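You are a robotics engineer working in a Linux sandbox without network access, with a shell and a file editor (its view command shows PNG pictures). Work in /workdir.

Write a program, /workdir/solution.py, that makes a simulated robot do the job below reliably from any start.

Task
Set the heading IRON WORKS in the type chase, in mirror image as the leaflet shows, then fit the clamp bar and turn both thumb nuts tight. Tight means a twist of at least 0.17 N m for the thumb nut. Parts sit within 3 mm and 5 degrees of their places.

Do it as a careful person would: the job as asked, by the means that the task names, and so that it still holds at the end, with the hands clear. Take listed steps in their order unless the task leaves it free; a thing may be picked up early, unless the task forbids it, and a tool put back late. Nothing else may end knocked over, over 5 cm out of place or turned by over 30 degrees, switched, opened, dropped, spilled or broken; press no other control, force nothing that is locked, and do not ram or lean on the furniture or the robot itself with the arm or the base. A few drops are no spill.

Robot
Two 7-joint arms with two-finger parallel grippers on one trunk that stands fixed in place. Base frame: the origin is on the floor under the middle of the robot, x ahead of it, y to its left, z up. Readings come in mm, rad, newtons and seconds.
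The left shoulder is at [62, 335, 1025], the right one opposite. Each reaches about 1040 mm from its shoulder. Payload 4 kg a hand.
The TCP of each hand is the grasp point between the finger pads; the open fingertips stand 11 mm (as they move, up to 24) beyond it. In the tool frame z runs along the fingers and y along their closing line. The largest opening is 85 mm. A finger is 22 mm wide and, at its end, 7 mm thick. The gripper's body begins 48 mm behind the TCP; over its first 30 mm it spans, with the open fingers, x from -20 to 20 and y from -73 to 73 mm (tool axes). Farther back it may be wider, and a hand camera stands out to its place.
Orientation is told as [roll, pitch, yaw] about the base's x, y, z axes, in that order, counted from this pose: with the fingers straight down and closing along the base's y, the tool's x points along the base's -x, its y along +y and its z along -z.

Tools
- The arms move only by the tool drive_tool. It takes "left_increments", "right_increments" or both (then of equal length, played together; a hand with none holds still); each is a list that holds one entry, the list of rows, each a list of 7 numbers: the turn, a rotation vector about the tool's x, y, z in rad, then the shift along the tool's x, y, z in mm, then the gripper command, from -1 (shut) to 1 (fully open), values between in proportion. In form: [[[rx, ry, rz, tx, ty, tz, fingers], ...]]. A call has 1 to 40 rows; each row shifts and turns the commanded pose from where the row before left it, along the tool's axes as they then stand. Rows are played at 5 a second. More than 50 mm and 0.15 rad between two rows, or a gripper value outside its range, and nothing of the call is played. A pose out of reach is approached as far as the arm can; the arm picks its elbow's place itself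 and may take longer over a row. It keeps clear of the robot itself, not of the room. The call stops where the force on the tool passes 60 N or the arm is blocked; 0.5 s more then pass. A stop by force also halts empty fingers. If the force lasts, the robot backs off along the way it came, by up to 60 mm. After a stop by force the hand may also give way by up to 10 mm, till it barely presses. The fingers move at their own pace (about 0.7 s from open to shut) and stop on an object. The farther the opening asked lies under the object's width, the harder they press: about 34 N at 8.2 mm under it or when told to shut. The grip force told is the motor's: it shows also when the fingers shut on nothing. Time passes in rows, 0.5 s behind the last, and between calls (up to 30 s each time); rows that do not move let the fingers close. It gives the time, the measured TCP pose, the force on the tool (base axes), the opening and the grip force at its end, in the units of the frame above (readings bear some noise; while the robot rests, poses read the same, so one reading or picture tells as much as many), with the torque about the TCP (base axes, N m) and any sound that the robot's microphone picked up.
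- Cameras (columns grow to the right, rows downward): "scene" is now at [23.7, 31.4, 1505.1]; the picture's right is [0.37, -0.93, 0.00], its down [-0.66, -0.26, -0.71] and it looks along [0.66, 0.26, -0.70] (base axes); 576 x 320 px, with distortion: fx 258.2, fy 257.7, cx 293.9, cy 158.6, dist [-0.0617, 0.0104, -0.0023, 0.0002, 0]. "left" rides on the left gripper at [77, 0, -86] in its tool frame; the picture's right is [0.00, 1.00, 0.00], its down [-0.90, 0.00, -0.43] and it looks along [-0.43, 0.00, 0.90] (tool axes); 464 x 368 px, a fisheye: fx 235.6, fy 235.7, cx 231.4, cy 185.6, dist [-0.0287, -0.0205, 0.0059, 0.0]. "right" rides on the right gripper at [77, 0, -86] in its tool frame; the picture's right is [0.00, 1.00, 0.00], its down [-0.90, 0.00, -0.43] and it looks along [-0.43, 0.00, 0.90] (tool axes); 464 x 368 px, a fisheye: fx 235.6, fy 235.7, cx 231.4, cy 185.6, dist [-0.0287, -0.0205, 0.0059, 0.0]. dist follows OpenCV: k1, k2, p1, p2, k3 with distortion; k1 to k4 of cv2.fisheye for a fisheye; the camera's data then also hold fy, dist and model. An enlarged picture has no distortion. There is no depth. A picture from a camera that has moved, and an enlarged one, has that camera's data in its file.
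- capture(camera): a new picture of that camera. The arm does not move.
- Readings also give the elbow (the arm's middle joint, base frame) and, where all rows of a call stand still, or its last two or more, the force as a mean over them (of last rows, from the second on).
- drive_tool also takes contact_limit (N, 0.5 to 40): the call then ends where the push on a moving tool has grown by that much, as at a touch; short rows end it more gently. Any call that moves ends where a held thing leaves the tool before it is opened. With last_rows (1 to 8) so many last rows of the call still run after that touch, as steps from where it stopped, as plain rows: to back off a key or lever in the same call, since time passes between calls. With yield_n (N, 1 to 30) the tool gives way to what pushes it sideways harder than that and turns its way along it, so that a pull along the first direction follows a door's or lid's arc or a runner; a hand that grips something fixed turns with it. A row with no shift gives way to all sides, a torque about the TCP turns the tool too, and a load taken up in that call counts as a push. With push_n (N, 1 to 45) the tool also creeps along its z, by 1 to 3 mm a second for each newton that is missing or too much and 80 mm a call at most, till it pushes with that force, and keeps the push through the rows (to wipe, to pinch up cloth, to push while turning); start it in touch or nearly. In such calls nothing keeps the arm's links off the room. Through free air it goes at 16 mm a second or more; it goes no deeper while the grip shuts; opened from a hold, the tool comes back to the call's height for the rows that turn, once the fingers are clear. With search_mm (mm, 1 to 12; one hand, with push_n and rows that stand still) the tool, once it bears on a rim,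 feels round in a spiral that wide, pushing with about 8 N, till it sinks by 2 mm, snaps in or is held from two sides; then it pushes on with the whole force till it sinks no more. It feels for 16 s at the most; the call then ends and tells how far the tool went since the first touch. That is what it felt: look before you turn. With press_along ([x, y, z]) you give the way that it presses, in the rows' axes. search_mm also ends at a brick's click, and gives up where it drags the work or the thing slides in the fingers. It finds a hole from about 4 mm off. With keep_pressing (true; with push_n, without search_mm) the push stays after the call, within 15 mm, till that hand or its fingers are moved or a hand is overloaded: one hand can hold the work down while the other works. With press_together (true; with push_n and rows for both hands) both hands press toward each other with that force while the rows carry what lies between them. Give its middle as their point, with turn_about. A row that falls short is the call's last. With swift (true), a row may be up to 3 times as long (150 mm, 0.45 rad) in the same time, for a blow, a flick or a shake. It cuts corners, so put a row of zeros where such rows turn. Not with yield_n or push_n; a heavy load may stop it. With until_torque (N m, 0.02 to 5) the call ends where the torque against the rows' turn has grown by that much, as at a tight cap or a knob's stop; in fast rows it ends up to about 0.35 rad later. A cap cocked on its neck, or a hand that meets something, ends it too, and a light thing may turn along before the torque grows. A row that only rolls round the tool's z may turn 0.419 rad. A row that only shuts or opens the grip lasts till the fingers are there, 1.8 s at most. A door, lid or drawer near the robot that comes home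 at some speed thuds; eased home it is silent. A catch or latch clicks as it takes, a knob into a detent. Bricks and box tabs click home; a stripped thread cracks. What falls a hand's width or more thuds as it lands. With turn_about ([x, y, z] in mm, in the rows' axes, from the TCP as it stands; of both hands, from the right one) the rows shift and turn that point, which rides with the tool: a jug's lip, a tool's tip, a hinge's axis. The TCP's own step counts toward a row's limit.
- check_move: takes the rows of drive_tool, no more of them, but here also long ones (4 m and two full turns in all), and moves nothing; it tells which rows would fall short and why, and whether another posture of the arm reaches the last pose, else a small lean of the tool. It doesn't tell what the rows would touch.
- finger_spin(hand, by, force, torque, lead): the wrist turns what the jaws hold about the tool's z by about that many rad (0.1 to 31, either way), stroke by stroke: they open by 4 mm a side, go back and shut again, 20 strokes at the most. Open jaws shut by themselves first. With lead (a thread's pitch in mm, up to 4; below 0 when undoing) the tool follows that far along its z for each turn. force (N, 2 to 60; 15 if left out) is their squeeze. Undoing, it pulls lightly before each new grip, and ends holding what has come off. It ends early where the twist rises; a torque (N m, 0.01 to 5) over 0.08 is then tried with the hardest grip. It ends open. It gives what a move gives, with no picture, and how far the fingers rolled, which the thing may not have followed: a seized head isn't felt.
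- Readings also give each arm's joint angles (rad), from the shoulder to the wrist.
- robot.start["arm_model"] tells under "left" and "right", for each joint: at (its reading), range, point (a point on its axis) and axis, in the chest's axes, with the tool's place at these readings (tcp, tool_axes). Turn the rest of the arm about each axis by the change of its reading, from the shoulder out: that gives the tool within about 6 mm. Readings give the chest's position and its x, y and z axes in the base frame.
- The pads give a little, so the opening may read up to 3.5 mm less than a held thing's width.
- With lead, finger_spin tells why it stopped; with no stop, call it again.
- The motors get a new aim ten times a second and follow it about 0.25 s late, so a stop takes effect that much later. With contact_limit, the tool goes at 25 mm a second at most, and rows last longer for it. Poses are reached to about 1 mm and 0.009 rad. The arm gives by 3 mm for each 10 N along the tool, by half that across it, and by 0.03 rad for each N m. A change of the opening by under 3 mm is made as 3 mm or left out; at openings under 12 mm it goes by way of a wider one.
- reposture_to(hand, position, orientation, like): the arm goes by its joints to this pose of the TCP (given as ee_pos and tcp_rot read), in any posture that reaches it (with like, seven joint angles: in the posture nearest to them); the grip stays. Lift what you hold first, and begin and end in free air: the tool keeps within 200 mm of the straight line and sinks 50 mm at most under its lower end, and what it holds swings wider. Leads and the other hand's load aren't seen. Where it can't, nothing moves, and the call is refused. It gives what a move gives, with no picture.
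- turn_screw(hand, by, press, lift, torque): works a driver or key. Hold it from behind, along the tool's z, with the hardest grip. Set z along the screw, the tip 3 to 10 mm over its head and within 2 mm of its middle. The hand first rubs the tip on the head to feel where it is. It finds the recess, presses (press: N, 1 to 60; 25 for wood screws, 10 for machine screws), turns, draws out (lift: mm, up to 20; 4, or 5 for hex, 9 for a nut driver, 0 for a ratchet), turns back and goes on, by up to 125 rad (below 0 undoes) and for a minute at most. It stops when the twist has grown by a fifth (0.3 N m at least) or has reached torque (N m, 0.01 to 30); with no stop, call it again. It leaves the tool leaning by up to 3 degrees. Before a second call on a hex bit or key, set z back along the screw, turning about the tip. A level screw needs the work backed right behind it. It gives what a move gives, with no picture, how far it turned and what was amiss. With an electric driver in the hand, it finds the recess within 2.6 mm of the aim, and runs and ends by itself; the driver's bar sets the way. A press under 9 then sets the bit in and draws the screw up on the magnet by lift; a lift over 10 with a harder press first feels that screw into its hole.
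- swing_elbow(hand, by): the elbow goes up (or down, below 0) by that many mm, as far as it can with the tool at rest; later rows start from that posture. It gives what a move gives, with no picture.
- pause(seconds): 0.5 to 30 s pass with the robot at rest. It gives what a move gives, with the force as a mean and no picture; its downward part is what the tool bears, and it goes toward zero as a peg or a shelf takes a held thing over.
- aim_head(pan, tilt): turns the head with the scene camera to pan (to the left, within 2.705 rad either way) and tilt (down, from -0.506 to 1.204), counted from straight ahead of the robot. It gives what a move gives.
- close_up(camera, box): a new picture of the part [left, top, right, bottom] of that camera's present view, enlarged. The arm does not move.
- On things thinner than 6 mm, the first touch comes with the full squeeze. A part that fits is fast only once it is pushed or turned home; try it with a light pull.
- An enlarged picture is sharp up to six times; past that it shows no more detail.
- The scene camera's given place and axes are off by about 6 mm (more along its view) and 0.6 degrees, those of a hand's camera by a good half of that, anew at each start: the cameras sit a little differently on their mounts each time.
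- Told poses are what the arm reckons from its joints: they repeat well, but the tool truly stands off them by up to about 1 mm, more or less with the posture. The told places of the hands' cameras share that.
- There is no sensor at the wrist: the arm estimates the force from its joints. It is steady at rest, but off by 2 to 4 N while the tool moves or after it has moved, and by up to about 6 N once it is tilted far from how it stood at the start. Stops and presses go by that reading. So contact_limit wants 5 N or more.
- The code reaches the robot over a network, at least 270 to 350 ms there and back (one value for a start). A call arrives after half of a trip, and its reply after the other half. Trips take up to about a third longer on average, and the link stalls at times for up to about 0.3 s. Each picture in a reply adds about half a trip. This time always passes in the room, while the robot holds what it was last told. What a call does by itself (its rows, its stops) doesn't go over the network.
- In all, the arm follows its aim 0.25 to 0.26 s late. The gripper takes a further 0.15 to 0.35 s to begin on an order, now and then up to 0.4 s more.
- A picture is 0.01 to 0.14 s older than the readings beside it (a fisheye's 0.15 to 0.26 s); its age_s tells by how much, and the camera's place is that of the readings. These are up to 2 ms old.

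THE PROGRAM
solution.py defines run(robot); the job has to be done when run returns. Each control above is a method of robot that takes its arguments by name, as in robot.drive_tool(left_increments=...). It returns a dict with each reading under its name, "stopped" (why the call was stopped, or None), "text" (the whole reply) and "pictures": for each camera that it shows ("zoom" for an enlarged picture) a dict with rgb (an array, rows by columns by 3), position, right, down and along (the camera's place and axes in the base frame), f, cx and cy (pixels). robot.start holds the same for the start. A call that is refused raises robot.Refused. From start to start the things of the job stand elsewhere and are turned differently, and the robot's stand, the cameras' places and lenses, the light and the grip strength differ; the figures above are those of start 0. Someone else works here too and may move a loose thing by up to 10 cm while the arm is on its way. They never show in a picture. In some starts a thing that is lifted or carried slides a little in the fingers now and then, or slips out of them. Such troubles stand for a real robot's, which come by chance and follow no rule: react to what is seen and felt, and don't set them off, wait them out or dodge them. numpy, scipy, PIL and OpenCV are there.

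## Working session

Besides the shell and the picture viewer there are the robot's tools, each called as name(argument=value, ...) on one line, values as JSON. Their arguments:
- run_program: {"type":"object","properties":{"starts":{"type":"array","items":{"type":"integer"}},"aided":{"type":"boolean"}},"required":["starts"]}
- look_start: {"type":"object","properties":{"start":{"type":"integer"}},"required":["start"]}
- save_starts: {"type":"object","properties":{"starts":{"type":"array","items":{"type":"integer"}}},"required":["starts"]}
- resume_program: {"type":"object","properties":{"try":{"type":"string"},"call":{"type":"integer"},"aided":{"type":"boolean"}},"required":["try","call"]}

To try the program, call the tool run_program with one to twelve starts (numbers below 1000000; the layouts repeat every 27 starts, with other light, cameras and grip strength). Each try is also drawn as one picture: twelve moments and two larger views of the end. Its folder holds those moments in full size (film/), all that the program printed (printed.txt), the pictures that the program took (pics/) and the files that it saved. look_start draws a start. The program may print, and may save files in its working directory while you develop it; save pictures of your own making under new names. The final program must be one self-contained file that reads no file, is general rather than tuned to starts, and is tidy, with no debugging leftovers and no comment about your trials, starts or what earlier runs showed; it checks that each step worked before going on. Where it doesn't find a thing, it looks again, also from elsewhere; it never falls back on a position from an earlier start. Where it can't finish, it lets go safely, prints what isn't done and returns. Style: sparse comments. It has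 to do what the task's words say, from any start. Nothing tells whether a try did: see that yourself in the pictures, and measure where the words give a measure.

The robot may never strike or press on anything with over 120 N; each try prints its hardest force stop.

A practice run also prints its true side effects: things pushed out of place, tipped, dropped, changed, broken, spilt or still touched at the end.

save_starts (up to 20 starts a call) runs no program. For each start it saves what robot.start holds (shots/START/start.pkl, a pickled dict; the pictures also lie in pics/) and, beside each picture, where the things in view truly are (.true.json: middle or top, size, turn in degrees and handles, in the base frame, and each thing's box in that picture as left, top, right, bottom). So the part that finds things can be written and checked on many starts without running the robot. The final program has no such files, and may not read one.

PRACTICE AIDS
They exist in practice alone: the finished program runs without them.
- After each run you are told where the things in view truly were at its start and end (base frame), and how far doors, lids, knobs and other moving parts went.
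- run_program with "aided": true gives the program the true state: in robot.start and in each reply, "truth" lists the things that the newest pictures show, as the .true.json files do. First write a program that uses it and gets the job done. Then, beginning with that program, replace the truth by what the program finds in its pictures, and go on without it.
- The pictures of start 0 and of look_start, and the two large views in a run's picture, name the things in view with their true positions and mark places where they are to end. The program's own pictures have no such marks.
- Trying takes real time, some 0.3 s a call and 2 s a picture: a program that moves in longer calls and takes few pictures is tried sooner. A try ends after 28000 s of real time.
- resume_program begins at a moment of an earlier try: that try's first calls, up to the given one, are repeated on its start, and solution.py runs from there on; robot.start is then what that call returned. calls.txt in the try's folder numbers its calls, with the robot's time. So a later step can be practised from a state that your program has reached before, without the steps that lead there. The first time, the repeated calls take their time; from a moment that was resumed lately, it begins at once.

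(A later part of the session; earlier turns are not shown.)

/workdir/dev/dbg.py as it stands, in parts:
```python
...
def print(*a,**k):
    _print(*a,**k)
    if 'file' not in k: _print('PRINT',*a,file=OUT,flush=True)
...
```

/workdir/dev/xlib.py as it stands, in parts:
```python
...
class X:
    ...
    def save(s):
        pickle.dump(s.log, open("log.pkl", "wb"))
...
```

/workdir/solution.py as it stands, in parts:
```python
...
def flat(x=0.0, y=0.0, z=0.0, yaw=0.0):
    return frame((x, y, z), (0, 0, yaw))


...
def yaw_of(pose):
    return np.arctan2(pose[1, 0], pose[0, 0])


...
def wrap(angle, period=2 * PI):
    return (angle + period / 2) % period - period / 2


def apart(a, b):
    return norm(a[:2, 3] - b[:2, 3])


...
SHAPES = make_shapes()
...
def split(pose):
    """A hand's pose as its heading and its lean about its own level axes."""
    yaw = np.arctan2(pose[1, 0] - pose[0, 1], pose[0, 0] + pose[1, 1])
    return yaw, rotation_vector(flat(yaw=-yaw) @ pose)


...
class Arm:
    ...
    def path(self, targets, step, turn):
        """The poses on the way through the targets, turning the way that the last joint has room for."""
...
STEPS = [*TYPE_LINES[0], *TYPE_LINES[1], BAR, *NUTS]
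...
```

run_program(starts=[224,225,226,227,228,229,230,231,232,233,234,235])

```text
start 224: the program ran to its end; ended at 1302 s after 383 calls; force stops 0; side effects: none; picture: runs/047_start224/film.png
truly, at the start (base frame, mm): type chase middle [747.0, 316.0, 755.0], turned -103.0 degrees; spacing block middle [645.0, 24.0, 749.0], turned 87.0 degrees; letter i block middle [600.0, 321.0, 752.0], turned -3.0 degrees; letter r block middle [629.0, 132.0, 752.0], turned 91.0 degrees; letter o block middle [577.0, 79.0, 752.0], turned -83.0 degrees; letter n block middle [640.0, 342.0, 752.0], turned -3.0 degrees; spacing block middle [608.0, 195.0, 749.0], turned 107.0 degrees; letter w block middle [714.0, -55.0, 752.0], turned 105.0 degrees; letter o block middle [549.0, 443.0, 752.0], turned -150.0 degrees; letter r block middle [638.0, 475.0, 752.0], turned 89.0 degrees; letter k block middle [611.0, 240.0, 752.0], turned -111.0 degrees; letter s block middle [775.0, 462.0, 752.0], turned 87.0 degrees; clamp bar middle [714.0, 93.0, 745.0], turned -179.0 degrees; thumb nut middle [796.0, 118.0, 746.0], turned -60.0 degrees; thumb nut middle [648.0, 90.0, 746.0], turned -85.0 degrees; chalk pack middle [670.0, -515.0, 750.0], turned 0.0 degrees
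truly, at the end (base frame, mm): type chase middle [725.0, 309.0, 755.0], turned -103.0 degrees; spacing block middle [754.0, 336.0, 759.0], turned 77.0 degrees; letter i block middle [733.0, 246.0, 762.0], turned 77.0 degrees; letter r block middle [700.0, 302.0, 762.0], turned -103.0 degrees; letter o block middle [695.0, 278.0, 762.0], turned 77.0 degrees; letter n block middle [749.0, 313.0, 762.0], turned 77.0 degrees; spacing block middle [730.0, 230.0, 759.0], turned -103.0 degrees; letter w block middle [688.0, 248.0, 762.0], turned -103.0 degrees; letter o block middle [743.0, 286.0, 762.0], turned 77.0 degrees; letter r block middle [737.0, 263.0, 762.0], turned -103.0 degrees; letter k block middle [705.0, 324.0, 762.0], turned -103.0 degrees; letter s block middle [710.0, 345.0, 762.0], turned 77.0 degrees; clamp bar middle [739.0, 374.0, 755.0], turned -103.0 degrees; thumb nut middle [712.0, 388.0, 766.0], turned -62.0 degrees; thumb nut middle [771.0, 375.0, 766.0], turned -67.0 degrees; chalk pack middle [670.0, -515.0, 750.0], turned 0.0 degrees
All is set and tight.

start 225: the program ran to its end; ended at 1375 s after 353 calls; force stops 0; side effects: none; picture: runs/047_start225/film.png
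truly, at the start (base frame, mm): type chase middle [591.0, 225.0, 755.0], turned -96.0 degrees; spacing block middle [530.0, 383.0, 749.0], turned 64.0 degrees; letter i block middle [736.0, 438.0, 752.0], turned -9.0 degrees; letter r block middle [709.0, 304.0, 752.0], turned 174.0 degrees; letter o block middle [723.0, 87.0, 752.0], turned 43.0 degrees; letter n block middle [750.0, 634.0, 752.0], turned 11.0 degrees; spacing block middle [651.0, 421.0, 749.0], turned -62.0 degrees; letter w block middle [810.0, 240.0, 752.0], turned -40.0 degrees; letter o block middle [696.0, 671.0, 752.0], turned -7.0 degrees; letter r block middle [681.0, 505.0, 752.0], turned -109.0 degrees; letter k block middle [745.0, 170.0, 752.0], turned -91.0 degrees; letter s block middle [624.0, 569.0, 752.0], turned -25.0 degrees; clamp bar middle [696.0, -46.0, 745.0], turned -16.0 degrees; thumb nut middle [602.0, -94.0, 746.0], turned 76.0 degrees; thumb nut middle [551.0, -47.0, 746.0], turned -77.0 degrees; letter e block middle [690.0, 560.0, 752.0], turned -90.0 degrees
truly, at the end (base frame, mm): type chase middle [590.0, 226.0, 755.0], turned -96.0 degrees; spacing block middle [605.0, 148.0, 759.0], turned -96.0 degrees; letter i block middle [607.0, 164.0, 762.0], turned -96.0 degrees; letter r block middle [567.0, 215.0, 762.0], turned -96.0 degrees; letter o block middle [611.0, 205.0, 762.0], turned -96.0 degrees; letter n block middle [614.0, 232.0, 762.0], turned -96.0 degrees; spacing block middle [616.0, 256.0, 759.0], turned -96.0 degrees; letter w block middle [561.0, 160.0, 762.0], turned -96.0 degrees; letter o block middle [565.0, 191.0, 762.0], turned 84.0 degrees; letter r block middle [608.0, 181.0, 762.0], turned -96.0 degrees; letter k block middle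 [569.0, 238.0, 762.0], turned -96.0 degrees; letter s block middle [571.0, 260.0, 762.0], turned -95.0 degrees; clamp bar middle [596.0, 292.0, 755.0], turned -95.0 degrees; thumb nut middle [627.0, 297.0, 766.0], turned 90.0 degrees; thumb nut middle [568.0, 303.0, 766.0], turned -62.0 degrees; chalk pack middle [670.0, -515.0, 750.0], turned 0.0 degrees
All is set and tight.

start 226: the program ran to its end; ended at 1628 s after 494 calls; force stops 0; side effects: none; picture: runs/047_start226/film.png
truly, at the start (base frame, mm): type chase middle [739.0, 213.0, 755.0], turned -175.0 degrees; spacing block middle [595.0, 141.0, 749.0], turned 83.0 degrees; letter i block middle [601.0, 189.0, 752.0], turned -113.0 degrees; letter r block middle [712.0, 322.0, 752.0], turned 109.0 degrees; letter o block middle [572.0, -47.0, 752.0], turned -114.0 degrees; letter n block middle [747.0, 503.0, 752.0], turned -113.0 degrees; spacing block middle [556.0, 294.0, 749.0], turned 52.0 degrees; letter w block middle [742.0, 47.0, 752.0], turned -37.0 degrees; letter o block middle [728.0, 397.0, 752.0], turned -77.0 degrees; letter r block middle [675.0, 627.0, 752.0], turned -124.0 degrees; letter k block middle [630.0, 349.0, 752.0], turned 100.0 degrees; letter s block middle [590.0, 452.0, 752.0], turned 114.0 degrees; clamp bar middle [680.0, -48.0, 745.0], turned 176.0 degrees; thumb nut middle [618.0, -174.0, 746.0], turned 118.0 degrees; thumb nut middle [622.0, 19.0, 746.0], turned -155.0 degrees; chalk pack middle [670.0, -515.0, 750.0], turned 0.0 degrees
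truly, at the end (base frame, mm): type chase middle [727.0, 231.0, 755.0], turned -174.0 degrees; spacing block middle [762.0, 212.0, 759.0], turned -174.0 degrees; letter i block middle [670.0, 203.0, 762.0], turned -174.0 degrees; letter r block middle [687.0, 205.0, 762.0], turned -174.0 degrees; letter o block middle [688.0, 249.0, 762.0], turned -174.0 degrees; letter n block middle [738.0, 210.0, 762.0], turned -174.0 degrees; spacing block middle [654.0, 201.0, 759.0], turned 6.0 degrees; letter w block middle [657.0, 246.0, 762.0], turned -174.0 degrees; letter o block middle [711.0, 207.0, 762.0], turned 6.0 degrees; letter r block middle [712.0, 252.0, 762.0], turned -174.0 degrees; letter k block middle [735.0, 254.0, 762.0], turned -174.0 degrees; letter s block middle [757.0, 256.0, 762.0], turned -174.0 degrees; clamp bar middle [794.0, 238.0, 755.0], turned -174.0 degrees; thumb nut middle [798.0, 268.0, 766.0], turned 78.0 degrees; thumb nut middle [804.0, 208.0, 766.0], turned 174.0 degrees; chalk pack middle [670.0, -515.0, 750.0], turned 0.0 degrees
O in line 1: it slipped out of the fingers; trying again
S in line 2: the fingers did not close on it; trying again
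clamp bar: it slipped out of the fingers; trying again
thumb nut 2: it slipped out of the fingers; trying again
thumb nut 2: it slipped out of the fingers; trying again
All is set and tight.

start 227: the program ran to its end; ended at 1557 s after 386 calls; force stops 0; side effects: none; picture: runs/047_start227/film.png
truly, at the start (base frame, mm): type chase middle [666.0, 256.0, 755.0], turned 102.0 degrees; spacing block middle [795.0, 129.0, 749.0], turned 52.0 degrees; letter i block middle [809.0, 380.0, 752.0], turned 84.0 degrees; letter r block middle [640.0, 606.0, 752.0], turned -70.0 degrees; letter o block middle [782.0, 237.0, 752.0], turned 151.0 degrees; letter n block middle [636.0, 513.0, 752.0], turned -85.0 degrees; spacing block middle [590.0, 621.0, 749.0], turned -165.0 degrees; letter w block middle [776.0, -87.0, 752.0], turned 81.0 degrees; letter o block middle [732.0, 428.0, 752.0], turned 67.0 degrees; letter r block middle [547.0, 477.0, 752.0], turned 83.0 degrees; letter k block middle [552.0, 101.0, 752.0], turned -43.0 degrees; letter s block middle [723.0, 482.0, 752.0], turned 73.0 degrees; clamp bar middle [642.0, 4.0, 745.0], turned 14.0 degrees; thumb nut middle [649.0, -115.0, 746.0], turned 60.0 degrees; thumb nut middle [553.0, 34.0, 746.0], turned 128.0 degrees; letter e block middle [690.0, 560.0, 752.0], turned -90.0 degrees
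truly, at the end (base frame, mm): type chase middle [666.0, 257.0, 755.0], turned 102.0 degrees; spacing block middle [650.0, 220.0, 759.0], turned 102.0 degrees; letter i block middle [631.0, 310.0, 762.0], turned 102.0 degrees; letter r block middle [635.0, 293.0, 762.0], turned 102.0 degrees; letter o block middle [680.0, 297.0, 762.0], turned 102.0 degrees; letter n block middle [645.0, 243.0, 762.0], turned -78.0 degrees; spacing block middle [628.0, 326.0, 759.0], turned -78.0 degrees; letter w block middle [674.0, 327.0, 762.0], turned 102.0 degrees; letter o block middle [640.0, 270.0, 762.0], turned 102.0 degrees; letter r block middle [685.0, 274.0, 762.0], turned 102.0 degrees; letter k block middle [690.0, 251.0, 762.0], turned 102.0 degrees; letter s block middle [694.0, 229.0, 762.0], turned 102.0 degrees; clamp bar middle [680.0, 191.0, 755.0], turned 102.0 degrees; thumb nut middle [711.0, 190.0, 766.0], turned 69.0 degrees; thumb nut middle [652.0, 178.0, 766.0], turned 131.0 degrees; chalk pack middle [670.0, -515.0, 750.0], turned 0.0 degrees
W in line 2: it slipped out of the fingers; trying again
All is set and tight.

start 228: the program ran to its end; ended at 1450 s after 424 calls; force stops 0; side effects: none; picture: runs/047_start228/film.png
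truly, at the start (base frame, mm): type chase middle [725.0, 237.0, 755.0], turned -21.0 degrees; spacing block middle [634.0, 23.0, 749.0], turned -2.0 degrees; letter i block middle [549.0, 367.0, 752.0], turned 163.0 degrees; letter r block middle [572.0, 196.0, 752.0], turned 147.0 degrees; letter o block middle [685.0, -183.0, 752.0], turned -105.0 degrees; letter n block middle [707.0, 422.0, 752.0], turned -161.0 degrees; spacing block middle [724.0, 367.0, 749.0], turned 178.0 degrees; letter w block middle [619.0, -138.0, 752.0], turned 174.0 degrees; letter o block middle [512.0, 230.0, 752.0], turned -130.0 degrees; letter r block middle [701.0, 79.0, 752.0], turned -162.0 degrees; letter k block middle [581.0, -5.0, 752.0], turned -24.0 degrees; letter s block middle [734.0, 641.0, 752.0], turned 166.0 degrees; clamp bar middle [726.0, -58.0, 745.0], turned 33.0 degrees; thumb nut middle [642.0, 112.0, 746.0], turned 149.0 degrees; thumb nut middle [813.0, -103.0, 746.0], turned 143.0 degrees; letter e block middle [690.0, 560.0, 752.0], turned -90.0 degrees
truly, at the end (base frame, mm): type chase middle [711.0, 241.0, 755.0], turned -21.0 degrees; spacing block middle [688.0, 273.0, 759.0], turned -22.0 degrees; letter i block middle [774.0, 240.0, 762.0], turned 158.0 degrees; letter r block middle [714.0, 216.0, 762.0], turned -22.0 degrees; letter o block middle [736.0, 207.0, 762.0], turned -22.0 degrees; letter n block middle [710.0, 265.0, 762.0], turned 158.0 degrees; spacing block middle [790.0, 234.0, 759.0], turned 158.0 degrees; letter w block middle [765.0, 196.0, 762.0], turned -22.0 degrees; letter o block middle [736.0, 255.0, 762.0], turned 158.0 degrees; letter r block middle [758.0, 246.0, 762.0], turned -22.0 degrees; letter k block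 middle [693.0, 224.0, 762.0], turned -22.0 degrees; letter s block middle [672.0, 232.0, 762.0], turned 158.0 degrees; clamp bar middle [650.0, 265.0, 755.0], turned -22.0 degrees; thumb nut middle [652.0, 296.0, 766.0], turned 156.0 degrees; thumb nut middle [631.0, 240.0, 766.0], turned 142.0 degrees; chalk pack middle [670.0, -515.0, 750.0], turned 0.0 degrees
All is set and tight.

start 229: the program ran to its end; ended at 1111 s after 356 calls; force stops 0; side effects: none; picture: runs/047_start229/film.png
truly, at the start (base frame, mm): type chase middle [743.0, 232.0, 755.0], turned 82.0 degrees; spacing block middle [574.0, 325.0, 749.0], turned -35.0 degrees; letter i block middle [605.0, 587.0, 752.0], turned -157.0 degrees; letter r block middle [602.0, 238.0, 752.0], turned -69.0 degrees; letter o block middle [594.0, -32.0, 752.0], turned 172.0 degrees; letter n block middle [682.0, 617.0, 752.0], turned 55.0 degrees; spacing block middle [601.0, 463.0, 749.0], turned 159.0 degrees; letter w block middle [614.0, 176.0, 752.0], turned -11.0 degrees; letter o block middle [732.0, 461.0, 752.0], turned -91.0 degrees; letter r block middle [542.0, 410.0, 752.0], turned 76.0 degrees; letter k block middle [800.0, -209.0, 752.0], turned -57.0 degrees; letter s block middle [824.0, 419.0, 752.0], turned -105.0 degrees; clamp bar middle [713.0, -2.0, 745.0], turned -177.0 degrees; thumb nut middle [611.0, 40.0, 746.0], turned -89.0 degrees; thumb nut middle [524.0, 109.0, 746.0], turned -115.0 degrees; letter e block middle [690.0, 560.0, 752.0], turned -90.0 degrees
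truly, at the end (base frame, mm): type chase middle [729.0, 242.0, 755.0], turned 81.0 degrees; spacing block middle [717.0, 321.0, 759.0], turned -99.0 degrees; letter i block middle [715.0, 305.0, 762.0], turned -99.0 degrees; letter r block middle [712.0, 288.0, 762.0], turned 81.0 degrees; letter o block middle [756.0, 275.0, 762.0], turned 81.0 degrees; letter n block middle [705.0, 237.0, 762.0], turned 82.0 degrees; spacing block middle [701.0, 213.0, 759.0], turned 82.0 degrees; letter w block middle [761.0, 306.0, 762.0], turned 81.0 degrees; letter o block middle [709.0, 264.0, 762.0], turned -99.0 degrees; letter r block middle [753.0, 252.0, 762.0], turned 81.0 degrees; letter k block middle [749.0, 229.0, 762.0], turned 81.0 degrees; letter s block middle [746.0, 207.0, 762.0], turned -99.0 degrees; clamp bar middle [719.0, 177.0, 755.0], turned 81.0 degrees; thumb nut middle [688.0, 173.0, 766.0], turned -95.0 degrees; thumb nut middle [747.0, 164.0, 766.0], turned -121.0 degrees; chalk pack middle [670.0, -515.0, 750.0], turned 0.0 degrees
All is set and tight.

start 230: the program ran to its end; ended at 1040 s after 349 calls; force stops 0; side effects: none; picture: runs/047_start230/film.png
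truly, at the start (base frame, mm): type chase middle [732.0, 186.0, 755.0], turned 98.0 degrees; spacing block middle [698.0, 394.0, 749.0], turned 129.0 degrees; letter i block middle [634.0, 640.0, 752.0], turned 172.0 degrees; letter r block middle [574.0, 315.0, 752.0], turned 52.0 degrees; letter o block middle [544.0, 98.0, 752.0], turned -97.0 degrees; letter n block middle [628.0, 336.0, 752.0], turned 92.0 degrees; spacing block middle [787.0, 448.0, 749.0], turned 24.0 degrees; letter w block middle [611.0, 251.0, 752.0], turned -47.0 degrees; letter o block middle [559.0, 494.0, 752.0], turned 157.0 degrees; letter r block middle [623.0, 459.0, 752.0], turned -142.0 degrees; letter k block middle [583.0, 180.0, 752.0], turned -44.0 degrees; letter s block middle [675.0, 612.0, 752.0], turned 156.0 degrees; clamp bar middle [749.0, -146.0, 745.0], turned 21.0 degrees; thumb nut middle [714.0, -38.0, 746.0], turned 135.0 degrees; thumb nut middle [587.0, 1.0, 746.0], turned 22.0 degrees; letter e block middle [690.0, 560.0, 752.0], turned -90.0 degrees
truly, at the end (base frame, mm): type chase middle [704.0, 204.0, 755.0], turned 97.0 degrees; spacing block middle [672.0, 277.0, 759.0], turned 97.0 degrees; letter i block middle [674.0, 261.0, 762.0], turned 97.0 degrees; letter r block middle [725.0, 220.0, 762.0], turned 97.0 degrees; letter o block middle [722.0, 244.0, 762.0], turned -83.0 degrees; letter n block middle [683.0, 193.0, 762.0], turned 97.0 degrees; spacing block middle [686.0, 169.0, 759.0], turned 97.0 degrees; letter w block middle [718.0, 275.0, 762.0], turned 97.0 degrees; letter o block middle [680.0, 220.0, 762.0], turned 97.0 degrees; letter r block middle [677.0, 244.0, 762.0], turned 97.0 degrees; letter k block middle [728.0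, 197.0, 762.0], turned 97.0 degrees; letter s block middle [730.0, 175.0, 762.0], turned 97.0 degrees; clamp bar middle [712.0, 139.0, 755.0], turned 97.0 degrees; thumb nut middle [743.0, 134.0, 766.0], turned 128.0 degrees; thumb nut middle [684.0, 127.0, 766.0], turned 21.0 degrees; chalk pack middle [670.0, -515.0, 750.0], turned 0.0 degrees
All is set and tight.

start 231: the program ran to its end; ended at 1123 s after 378 calls; force stops 0; side effects: none; picture: runs/047_start231/film.png
truly, at the start (base frame, mm): type chase middle [731.0, 247.0, 755.0], turned -85.0 degrees; spacing block middle [550.0, 393.0, 749.0], turned -161.0 degrees; letter i block middle [627.0, 505.0, 752.0], turned 154.0 degrees; letter r block middle [580.0, 530.0, 752.0], turned -176.0 degrees; letter o block middle [612.0, 90.0, 752.0], turned -56.0 degrees; letter n block middle [608.0, 428.0, 752.0], turned 157.0 degrees; spacing block middle [548.0, 318.0, 749.0], turned -88.0 degrees; letter w block middle [564.0, 149.0, 752.0], turned 132.0 degrees; letter o block middle [711.0, 692.0, 752.0], turned -80.0 degrees; letter r block middle [630.0, 151.0, 752.0], turned -53.0 degrees; letter k block middle [755.0, 35.0, 752.0], turned -80.0 degrees; letter s block middle [756.0, 464.0, 752.0], turned 153.0 degrees; clamp bar middle [593.0, -37.0, 745.0], turned 2.0 degrees; thumb nut middle [629.0, 279.0, 746.0], turned 24.0 degrees; thumb nut middle [738.0, 83.0, 746.0], turned -13.0 degrees; letter e block middle [690.0, 610.0, 752.0], turned -90.0 degrees
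truly, at the end (base frame, mm): type chase middle [718.0, 248.0, 755.0], turned -84.0 degrees; spacing block middle [749.0, 175.0, 759.0], turned 96.0 degrees; letter i block middle [747.0, 191.0, 762.0], turned 96.0 degrees; letter r block middle [697.0, 233.0, 762.0], turned -84.0 degrees; letter o block middle [742.0, 232.0, 762.0], turned 96.0 degrees; letter n block middle [740.0, 259.0, 762.0], turned -84.0 degrees; spacing block middle [737.0, 283.0, 759.0], turned -84.0 degrees; letter w block middle [703.0, 178.0, 762.0], turned -84.0 degrees; letter o block middle [700.0, 209.0, 762.0], turned 96.0 degrees; letter r block middle [745.0, 208.0, 762.0], turned -84.0 degrees; letter k block middle [695.0, 256.0, 762.0], turned -84.0 degrees; letter s block middle [692.0, 278.0, 762.0], turned 96.0 degrees; clamp bar middle [711.0, 314.0, 755.0], turned -83.0 degrees; thumb nut middle [740.0, 325.0, 766.0], turned 15.0 degrees; thumb nut middle [681.0, 319.0, 766.0], turned -11.0 degrees; chalk pack middle [670.0, -465.0, 750.0], turned 0.0 degrees
spacer in line 1: it slipped out of the fingers; trying again
All is set and tight.

start 232: the program ran to its end; ended at 1265 s after 333 calls; force stops 0; side effects: none; picture: runs/047_start232/film.png
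truly, at the start (base frame, mm): type chase middle [691.0, 238.0, 755.0], turned -97.0 degrees; spacing block middle [551.0, -27.0, 749.0], turned 157.0 degrees; letter i block middle [627.0, 546.0, 752.0], turned -137.0 degrees; letter r block middle [813.0, 311.0, 752.0], turned 97.0 degrees; letter o block middle [556.0, 127.0, 752.0], turned -84.0 degrees; letter n block middle [604.0, 466.0, 752.0], turned 151.0 degrees; spacing block middle [733.0, 484.0, 749.0], turned -158.0 degrees; letter w block middle [572.0, 226.0, 752.0], turned 107.0 degrees; letter o block middle [669.0, 394.0, 752.0], turned -22.0 degrees; letter r block middle [760.0, 397.0, 752.0], turned -32.0 degrees; letter k block middle [583.0, 295.0, 752.0], turned 28.0 degrees; letter s block middle [536.0, 475.0, 752.0], turned -15.0 degrees; clamp bar middle [580.0, -152.0, 745.0], turned 167.0 degrees; thumb nut middle [633.0, 89.0, 746.0], turned -20.0 degrees; thumb nut middle [694.0, -33.0, 746.0], turned -128.0 degrees; letter e block middle [690.0, 560.0, 752.0], turned -90.0 degrees
truly, at the end (base frame, mm): type chase middle [691.0, 239.0, 755.0], turned -97.0 degrees; spacing block middle [703.0, 160.0, 759.0], turned -97.0 degrees; letter i block middle [706.0, 176.0, 762.0], turned -97.0 degrees; letter r block middle [667.0, 229.0, 762.0], turned -97.0 degrees; letter o block middle [664.0, 205.0, 762.0], turned 83.0 degrees; letter n block middle [715.0, 244.0, 762.0], turned -97.0 degrees; spacing block middle [717.0, 268.0, 759.0], turned 83.0 degrees; letter w block middle [660.0, 174.0, 762.0], turned -97.0 degrees; letter o block middle [711.0, 218.0, 762.0], turned 83.0 degrees; letter r block middle [708.0, 194.0, 762.0], turned -97.0 degrees; letter k block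 middle [670.0, 252.0, 762.0], turned -97.0 degrees; letter s block middle [672.0, 273.0, 762.0], turned -97.0 degrees; clamp bar middle [699.0, 304.0, 755.0], turned -97.0 degrees; thumb nut middle [730.0, 309.0, 766.0], turned -16.0 degrees; thumb nut middle [671.0, 316.0, 766.0], turned -123.0 degrees; chalk pack middle [670.0, -515.0, 750.0], turned 0.0 degrees
All is set and tight.

start 233: the program ran to its end; ended at 1136 s after 381 calls; force stops 0; side effects: none; picture: runs/047_start233/film.png
truly, at the start (base frame, mm): type chase middle [736.0, 137.0, 755.0], turned -75.0 degrees; spacing block middle [777.0, -23.0, 749.0], turned 88.0 degrees; letter i block middle [711.0, 343.0, 752.0], turned 77.0 degrees; letter r block middle [696.0, 492.0, 752.0], turned 0.0 degrees; letter o block middle [705.0, -43.0, 752.0], turned 157.0 degrees; letter n block middle [710.0, 651.0, 752.0], turned 58.0 degrees; spacing block middle [540.0, 203.0, 749.0], turned -170.0 degrees; letter w block middle [573.0, -30.0, 752.0], turned -167.0 degrees; letter o block middle [560.0, 630.0, 752.0], turned 160.0 degrees; letter r block middle [544.0, 484.0, 752.0], turned 134.0 degrees; letter k block middle [603.0, 158.0, 752.0], turned -11.0 degrees; letter s block middle [649.0, 416.0, 752.0], turned -32.0 degrees; clamp bar middle [770.0, -115.0, 745.0], turned -10.0 degrees; thumb nut middle [556.0, 112.0, 746.0], turned 91.0 degrees; thumb nut middle [601.0, 103.0, 746.0], turned 16.0 degrees; letter e block middle [690.0, 560.0, 752.0], turned -90.0 degrees
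truly, at the end (base frame, mm): type chase middle [712.0, 150.0, 755.0], turned -76.0 degrees; spacing block middle [725.0, 188.0, 759.0], turned 104.0 degrees; letter i block middle [748.0, 98.0, 762.0], turned 104.0 degrees; letter r block middle [744.0, 115.0, 762.0], turned -76.0 degrees; letter o block middle [699.0, 109.0, 762.0], turned -76.0 degrees; letter n block middle [731.0, 165.0, 762.0], turned -76.0 degrees; spacing block middle [752.0, 83.0, 759.0], turned 104.0 degrees; letter w block middle [707.0, 79.0, 762.0], turned -76.0 degrees; letter o block middle [738.0, 139.0, 762.0], turned -76.0 degrees; letter r block middle [693.0, 133.0, 762.0], turned -76.0 degrees; letter k block middle [687.0, 155.0, 762.0], turned -76.0 degrees; letter s block middle [682.0, 176.0, 762.0], turned -76.0 degrees; clamp bar middle [695.0, 214.0, 755.0], turned -75.0 degrees; thumb nut middle [664.0, 214.0, 766.0], turned 90.0 degrees; thumb nut middle [722.0, 229.0, 766.0], turned 17.0 degrees; chalk pack middle [670.0, -515.0, 750.0], turned 0.0 degrees
All is set and tight.

start 234: the program ran to its end; ended at 1159 s after 384 calls; force stops 0; side effects: none; picture: runs/047_start234/film.png
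truly, at the start (base frame, mm): type chase middle [720.0, 246.0, 755.0], turned -90.0 degrees; spacing block middle [543.0, 452.0, 749.0], turned -163.0 degrees; letter i block middle [633.0, 282.0, 752.0], turned 90.0 degrees; letter r block middle [707.0, 406.0, 752.0], turned -36.0 degrees; letter o block middle [678.0, -79.0, 752.0], turned 144.0 degrees; letter n block middle [654.0, 504.0, 752.0], turned 26.0 degrees; spacing block middle [625.0, 378.0, 749.0], turned -141.0 degrees; letter w block middle [607.0, 187.0, 752.0], turned -164.0 degrees; letter o block middle [719.0, 648.0, 752.0], turned 45.0 degrees; letter r block middle [571.0, 540.0, 752.0], turned -157.0 degrees; letter k block middle [554.0, -189.0, 752.0], turned -4.0 degrees; letter s block middle [582.0, 259.0, 752.0], turned 63.0 degrees; clamp bar middle [646.0, 11.0, 745.0], turned -142.0 degrees; thumb nut middle [866.0, 275.0, 746.0], turned 162.0 degrees; thumb nut middle [760.0, -163.0, 746.0], turned 85.0 degrees; letter e block middle [690.0, 560.0, 752.0], turned -90.0 degrees
truly, at the end (base frame, mm): type chase middle [720.0, 246.0, 755.0], turned -90.0 degrees; spacing block middle [743.0, 170.0, 759.0], turned 90.0 degrees; letter i block middle [742.0, 186.0, 762.0], turned 90.0 degrees; letter r block middle [742.0, 204.0, 762.0], turned -90.0 degrees; letter o block middle [743.0, 228.0, 762.0], turned -90.0 degrees; letter n block middle [743.0, 255.0, 762.0], turned -90.0 degrees; spacing block middle [742.0, 279.0, 759.0], turned -90.0 degrees; letter w block middle [697.0, 178.0, 762.0], turned -90.0 degrees; letter o block middle [698.0, 209.0, 762.0], turned -90.0 degrees; letter r block middle [697.0, 233.0, 762.0], turned -90.0 degrees; letter k block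 middle [697.0, 256.0, 762.0], turned -90.0 degrees; letter s block middle [697.0, 278.0, 762.0], turned 90.0 degrees; clamp bar middle [719.0, 313.0, 755.0], turned -90.0 degrees; thumb nut middle [690.0, 320.0, 766.0], turned 135.0 degrees; thumb nut middle [750.0, 321.0, 766.0], turned 98.0 degrees; chalk pack middle [670.0, -515.0, 750.0], turned 0.0 degrees
spacer in line 1: it slipped out of the fingers; trying again
O in line 2: it slipped out of the fingers; trying again
All is set and tight.

start 235: the program ran to its end; ended at 1201 s after 378 calls; force stops 0; side effects: none; picture: runs/047_start235/film.png
truly, at the start (base frame, mm): type chase middle [643.0, 242.0, 755.0], turned -154.0 degrees; spacing block middle [661.0, 63.0, 749.0], turned -75.0 degrees; letter i block middle [716.0, 408.0, 752.0], turned -33.0 degrees; letter r block middle [637.0, 383.0, 752.0], turned -90.0 degrees; letter o block middle [571.0, 115.0, 752.0], turned 77.0 degrees; letter n block middle [635.0, 541.0, 752.0], turned 98.0 degrees; spacing block middle [738.0, 506.0, 749.0], turned -38.0 degrees; letter w block middle [648.0, -47.0, 752.0], turned -13.0 degrees; letter o block middle [718.0, 456.0, 752.0], turned -74.0 degrees; letter r block middle [668.0, 660.0, 752.0], turned 138.0 degrees; letter k block middle [721.0, 98.0, 752.0], turned 18.0 degrees; letter s block middle [562.0, 412.0, 752.0], turned 84.0 degrees; clamp bar middle [771.0, 1.0, 745.0], turned 117.0 degrees; thumb nut middle [772.0, -110.0, 746.0], turned -71.0 degrees; thumb nut middle [661.0, 3.0, 746.0], turned 18.0 degrees; chalk pack middle [670.0, -465.0, 750.0], turned 0.0 degrees
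truly, at the end (base frame, mm): type chase middle [643.0, 242.0, 755.0], turned -154.0 degrees; spacing block middle [682.0, 236.0, 759.0], turned 26.0 degrees; letter i block middle [599.0, 195.0, 762.0], turned 26.0 degrees; letter r block middle [622.0, 256.0, 762.0], turned -154.0 degrees; letter o block middle [636.0, 214.0, 762.0], turned -154.0 degrees; letter n block middle [660.0, 226.0, 762.0], turned -154.0 degrees; spacing block middle [584.0, 188.0, 759.0], turned 26.0 degrees; letter w block middle [572.0, 232.0, 762.0], turned -154.0 degrees; letter o block middle [600.0, 246.0, 762.0], turned 26.0 degrees; letter r block middle [615.0, 203.0, 762.0], turned -154.0 degrees; letter k block middle [642.0, 267.0, 762.0], turned -154.0 degrees; letter s block middle [662.0, 277.0, 762.0], turned 26.0 degrees; clamp bar middle [703.0, 271.0, 755.0], turned -154.0 degrees; thumb nut middle [697.0, 302.0, 766.0], turned -62.0 degrees; thumb nut middle [723.0, 248.0, 766.0], turned 20.0 degrees; chalk pack middle [670.0, -465.0, 750.0], turned 0.0 degrees
spacer in line 1: it slipped out of the fingers; trying again
clamp bar: it slipped out of the fingers; trying again
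All is set and tight.
```

```bash
cd /workdir && cat > dev/check47.py <<'EOF'
import sys; sys.path.insert(0,'dev')
from load import *
K='chase spacer I R O N spacer W O R K S bar nut nut'.split()
D={
224:'725 309 -103;754 336 77;733 246 77;700 302 -103;695 278 77;749 313 77;730 230 -103;688 248 -103;743 286 77;737 263 -103;705 324 -103;710 345 77;739 374 -103;712 388 0;771 375 0',
225:'590 226 -96;605 148 -96;607 164 -96;567 215 -96;611 205 -96;614 232 -96;616 256 -96;561 160 -96;565 191 84;608 181 -96;569 238 -96;571 260 -95;596 292 -95;627 297 0;568 303 0',
226:'727 231 -174;762 212 -174;670 203 -174;687 205 -174;688 249 -174;738 210 -174;654 201 6;657 246 -174;711 207 6;712 252 -174;735 254 -174;757 256 -174;794 238 -174;798 268 0;804 208 0',
227:'666 257 102;650 220 102;631 310 102;635 293 102;680 297 102;645 243 -78;628 326 -78;674 327 102;640 270 102;685 274 102;690 251 102;694 229 102;680 191 102;711 190 0;652 178 0',
228:'711 241 -21;688 273 -22;774 240 158;714 216 -22;736 207 -22;710 265 158;790 234 158;765 196 -22;736 255 158;758 246 -22;693 224 -22;672 232 158;650 265 -22;652 296 0;631 240 0',
229:'729 242 81;717 321 -99;715 305 -99;712 288 81;756 275 81;705 237 82;701 213 82;761 306 81;709 264 -99;753 252 81;749 229 81;746 207 -99;719 177 81;688 173 0;747 164 0',
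230:'704 204 97;672 277 97;674 261 97;725 220 97;722 244 -83;683 193 97;686 169 97;718 275 97;680 220 97;677 244 97;728 197 97;730 175 97;712 139 97;743 134 0;684 127 0',
231:'718 248 -84;749 175 96;747 191 96;697 233 -84;742 232 96;740 259 -84;737 283 -84;703 178 -84;700 209 96;745 208 -84;695 256 -84;692 278 96;711 314 -83;740 325 0;681 319 0',
232:'691 239 -97;703 160 -97;706 176 -97;667 229 -97;664 205 83;715 244 -97;717 268 83;660 174 -97;711 218 83;708 194 -97;670 252 -97;672 273 -97;699 304 -97;730 309 0;671 316 0',
233:'712 150 -76;725 188 104;748 98 104;744 115 -76;699 109 -76;731 165 -76;752 83 104;707 79 -76;738 139 -76;693 133 -76;687 155 -76;682 176 -76;695 214 -75;664 214 0;722 229 0',
234:'720 246 -90;743 170 90;742 186 90;742 204 -90;743 228 -90;743 255 -90;742 279 -90;697 178 -90;698 209 -90;697 233 -90;697 256 -90;697 278 90;719 313 -90;690 320 0;750 321 0',
235:'643 242 -154;682 236 26;599 195 26;622 256 -154;636 214 -154;660 226 -154;584 188 26;572 232 -154;600 246 26;615 203 -154;642 267 -154;662 277 26;703 271 -154;697 302 0;723 248 0'}
for s,t in D.items():
    P=[flat(float(x),float(y),0,np.radians(float(a))) for x,y,a in (r.split() for r in t.split(';'))]
    d=[];a=[]
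    for st in STEPS:
        place=P[0]@st.place
        p=min((p for k,p in zip(K,P) if k==st.kind),key=lambda p:apart(p,place))
        d.append(apart(p,place)); a.append(0 if st.kind=='nut' else abs(np.degrees(wrap(yaw_of(p)-yaw_of(place),SHAPES[st.kind].period))))
    print(s,'worst offset %.1f mm, worst turn %.0f deg'%(max(d),max(a)))
print({k:round(SHAPES[k].period,2) for k in set(K)})
EOF
python dev/check47.py; python - <<'EOF'
from PIL import Image
import glob
W=Image.new('RGB',(1600,1200))
for i,s in enumerate(range(224,236)):
    im=Image.open(sorted(glob.glob(f'/workdir/runs/047_start{s}/pics/*_zoom.png'))[-2]).convert('RGB'); im.thumbnail((400,400)); W.paste(im,((i%4)*400,(i//4)*400))
W.save('/workdir/v.png')
EOF
cmp solution.py solution_v8.py && cmp solution.py runs/047_start235/solution.py && echo same
```

```text
224 worst offset 1.1 mm, worst turn 0 deg
225 worst offset 1.4 mm, worst turn 1 deg
226 worst offset 1.4 mm, worst turn 0 deg
227 worst offset 1.5 mm, worst turn 0 deg
228 worst offset 1.5 mm, worst turn 1 deg
229 worst offset 1.7 mm, worst turn 1 deg
230 worst offset 0.8 mm, worst turn 0 deg
231 worst offset 0.8 mm, worst turn 1 deg
232 worst offset 1.2 mm, worst turn 0 deg
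233 worst offset 1.6 mm, worst turn 1 deg
234 worst offset 1.4 mm, worst turn 0 deg
235 worst offset 0.9 mm, worst turn 0 deg
{'S': 3.14, 'spacer': 3.14, 'chase': 6.28, 'nut': 0.17, 'I': 3.14, 'N': 3.14, 'R': 6.28, 'K': 6.28, 'O': 3.14, 'W': 6.28, 'bar': 6.28}
same
```

View /workdir/v.png

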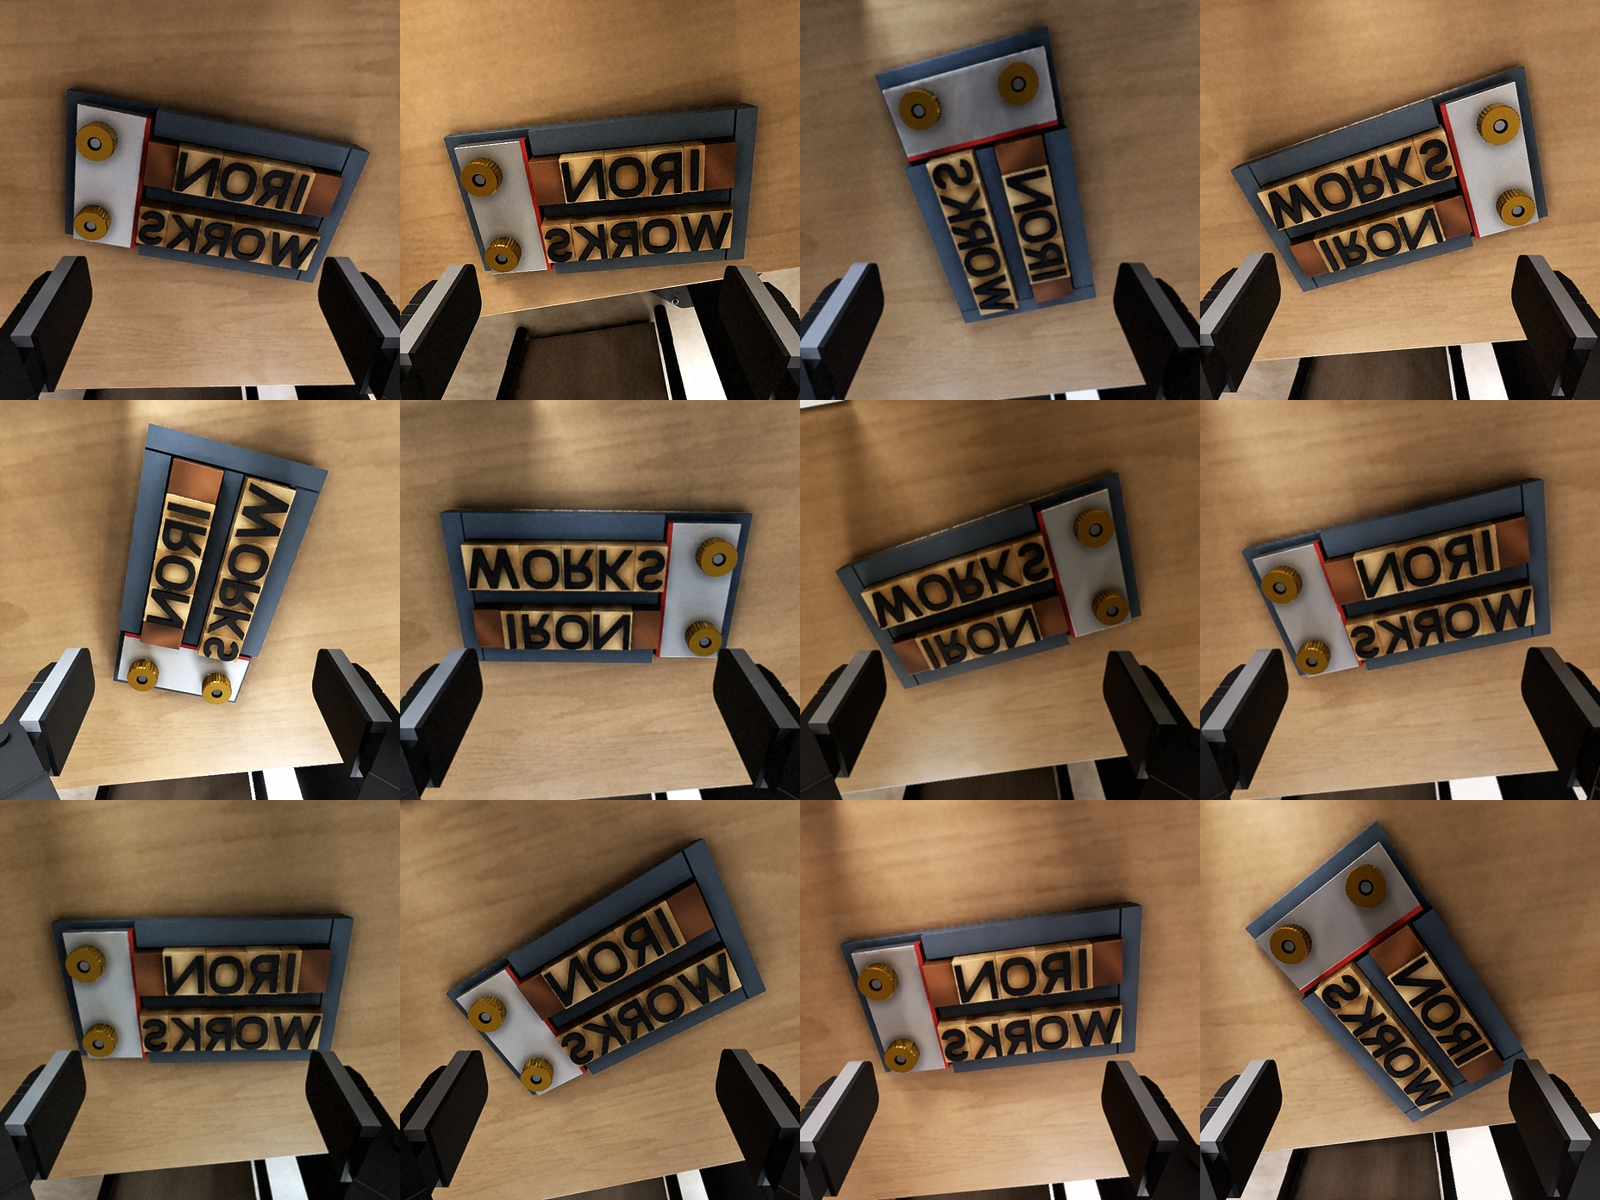

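View /workdir/runs/047_start226/film.png

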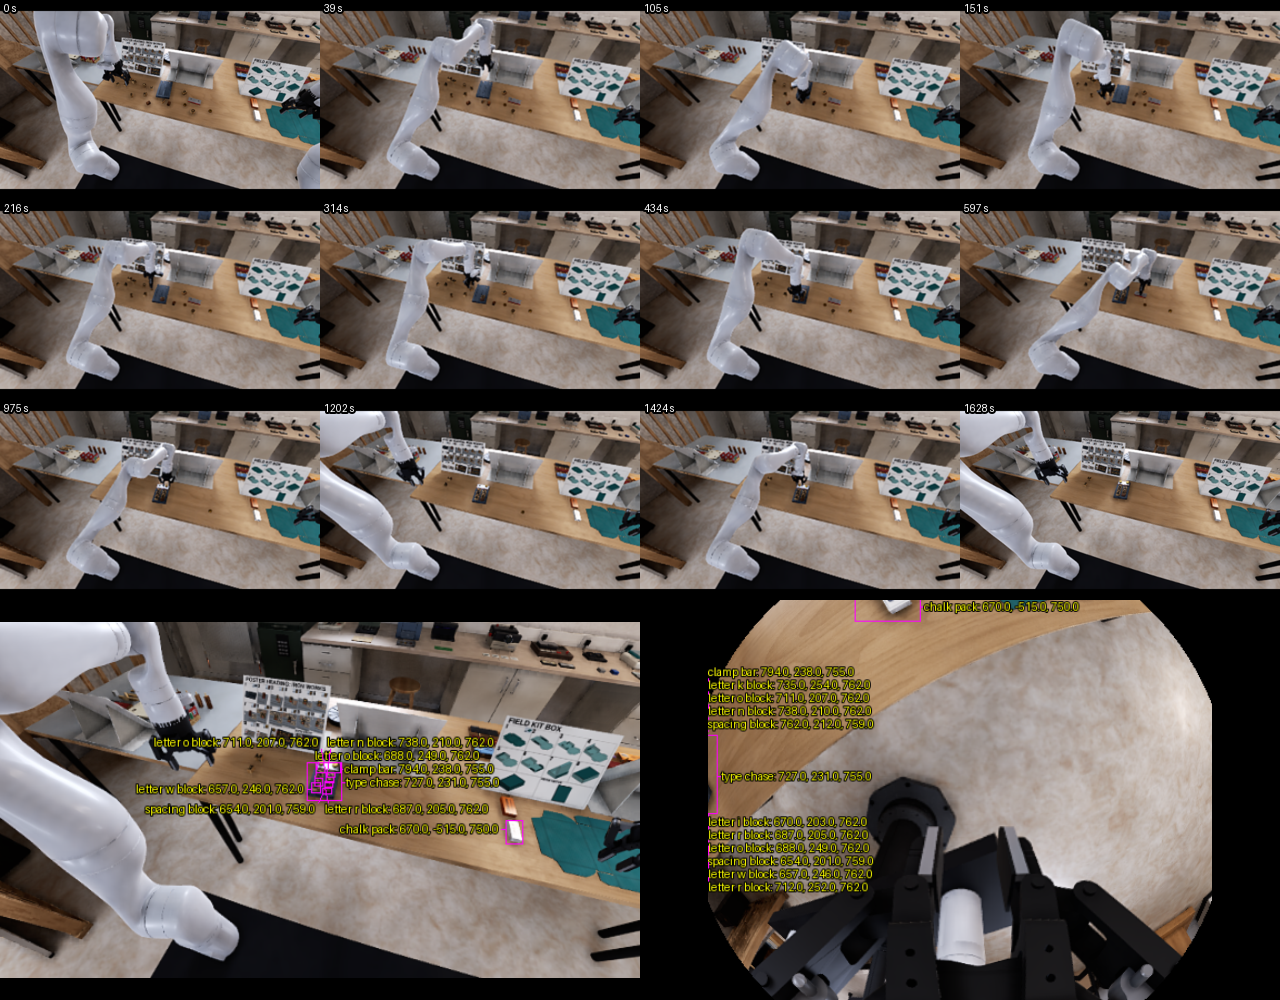

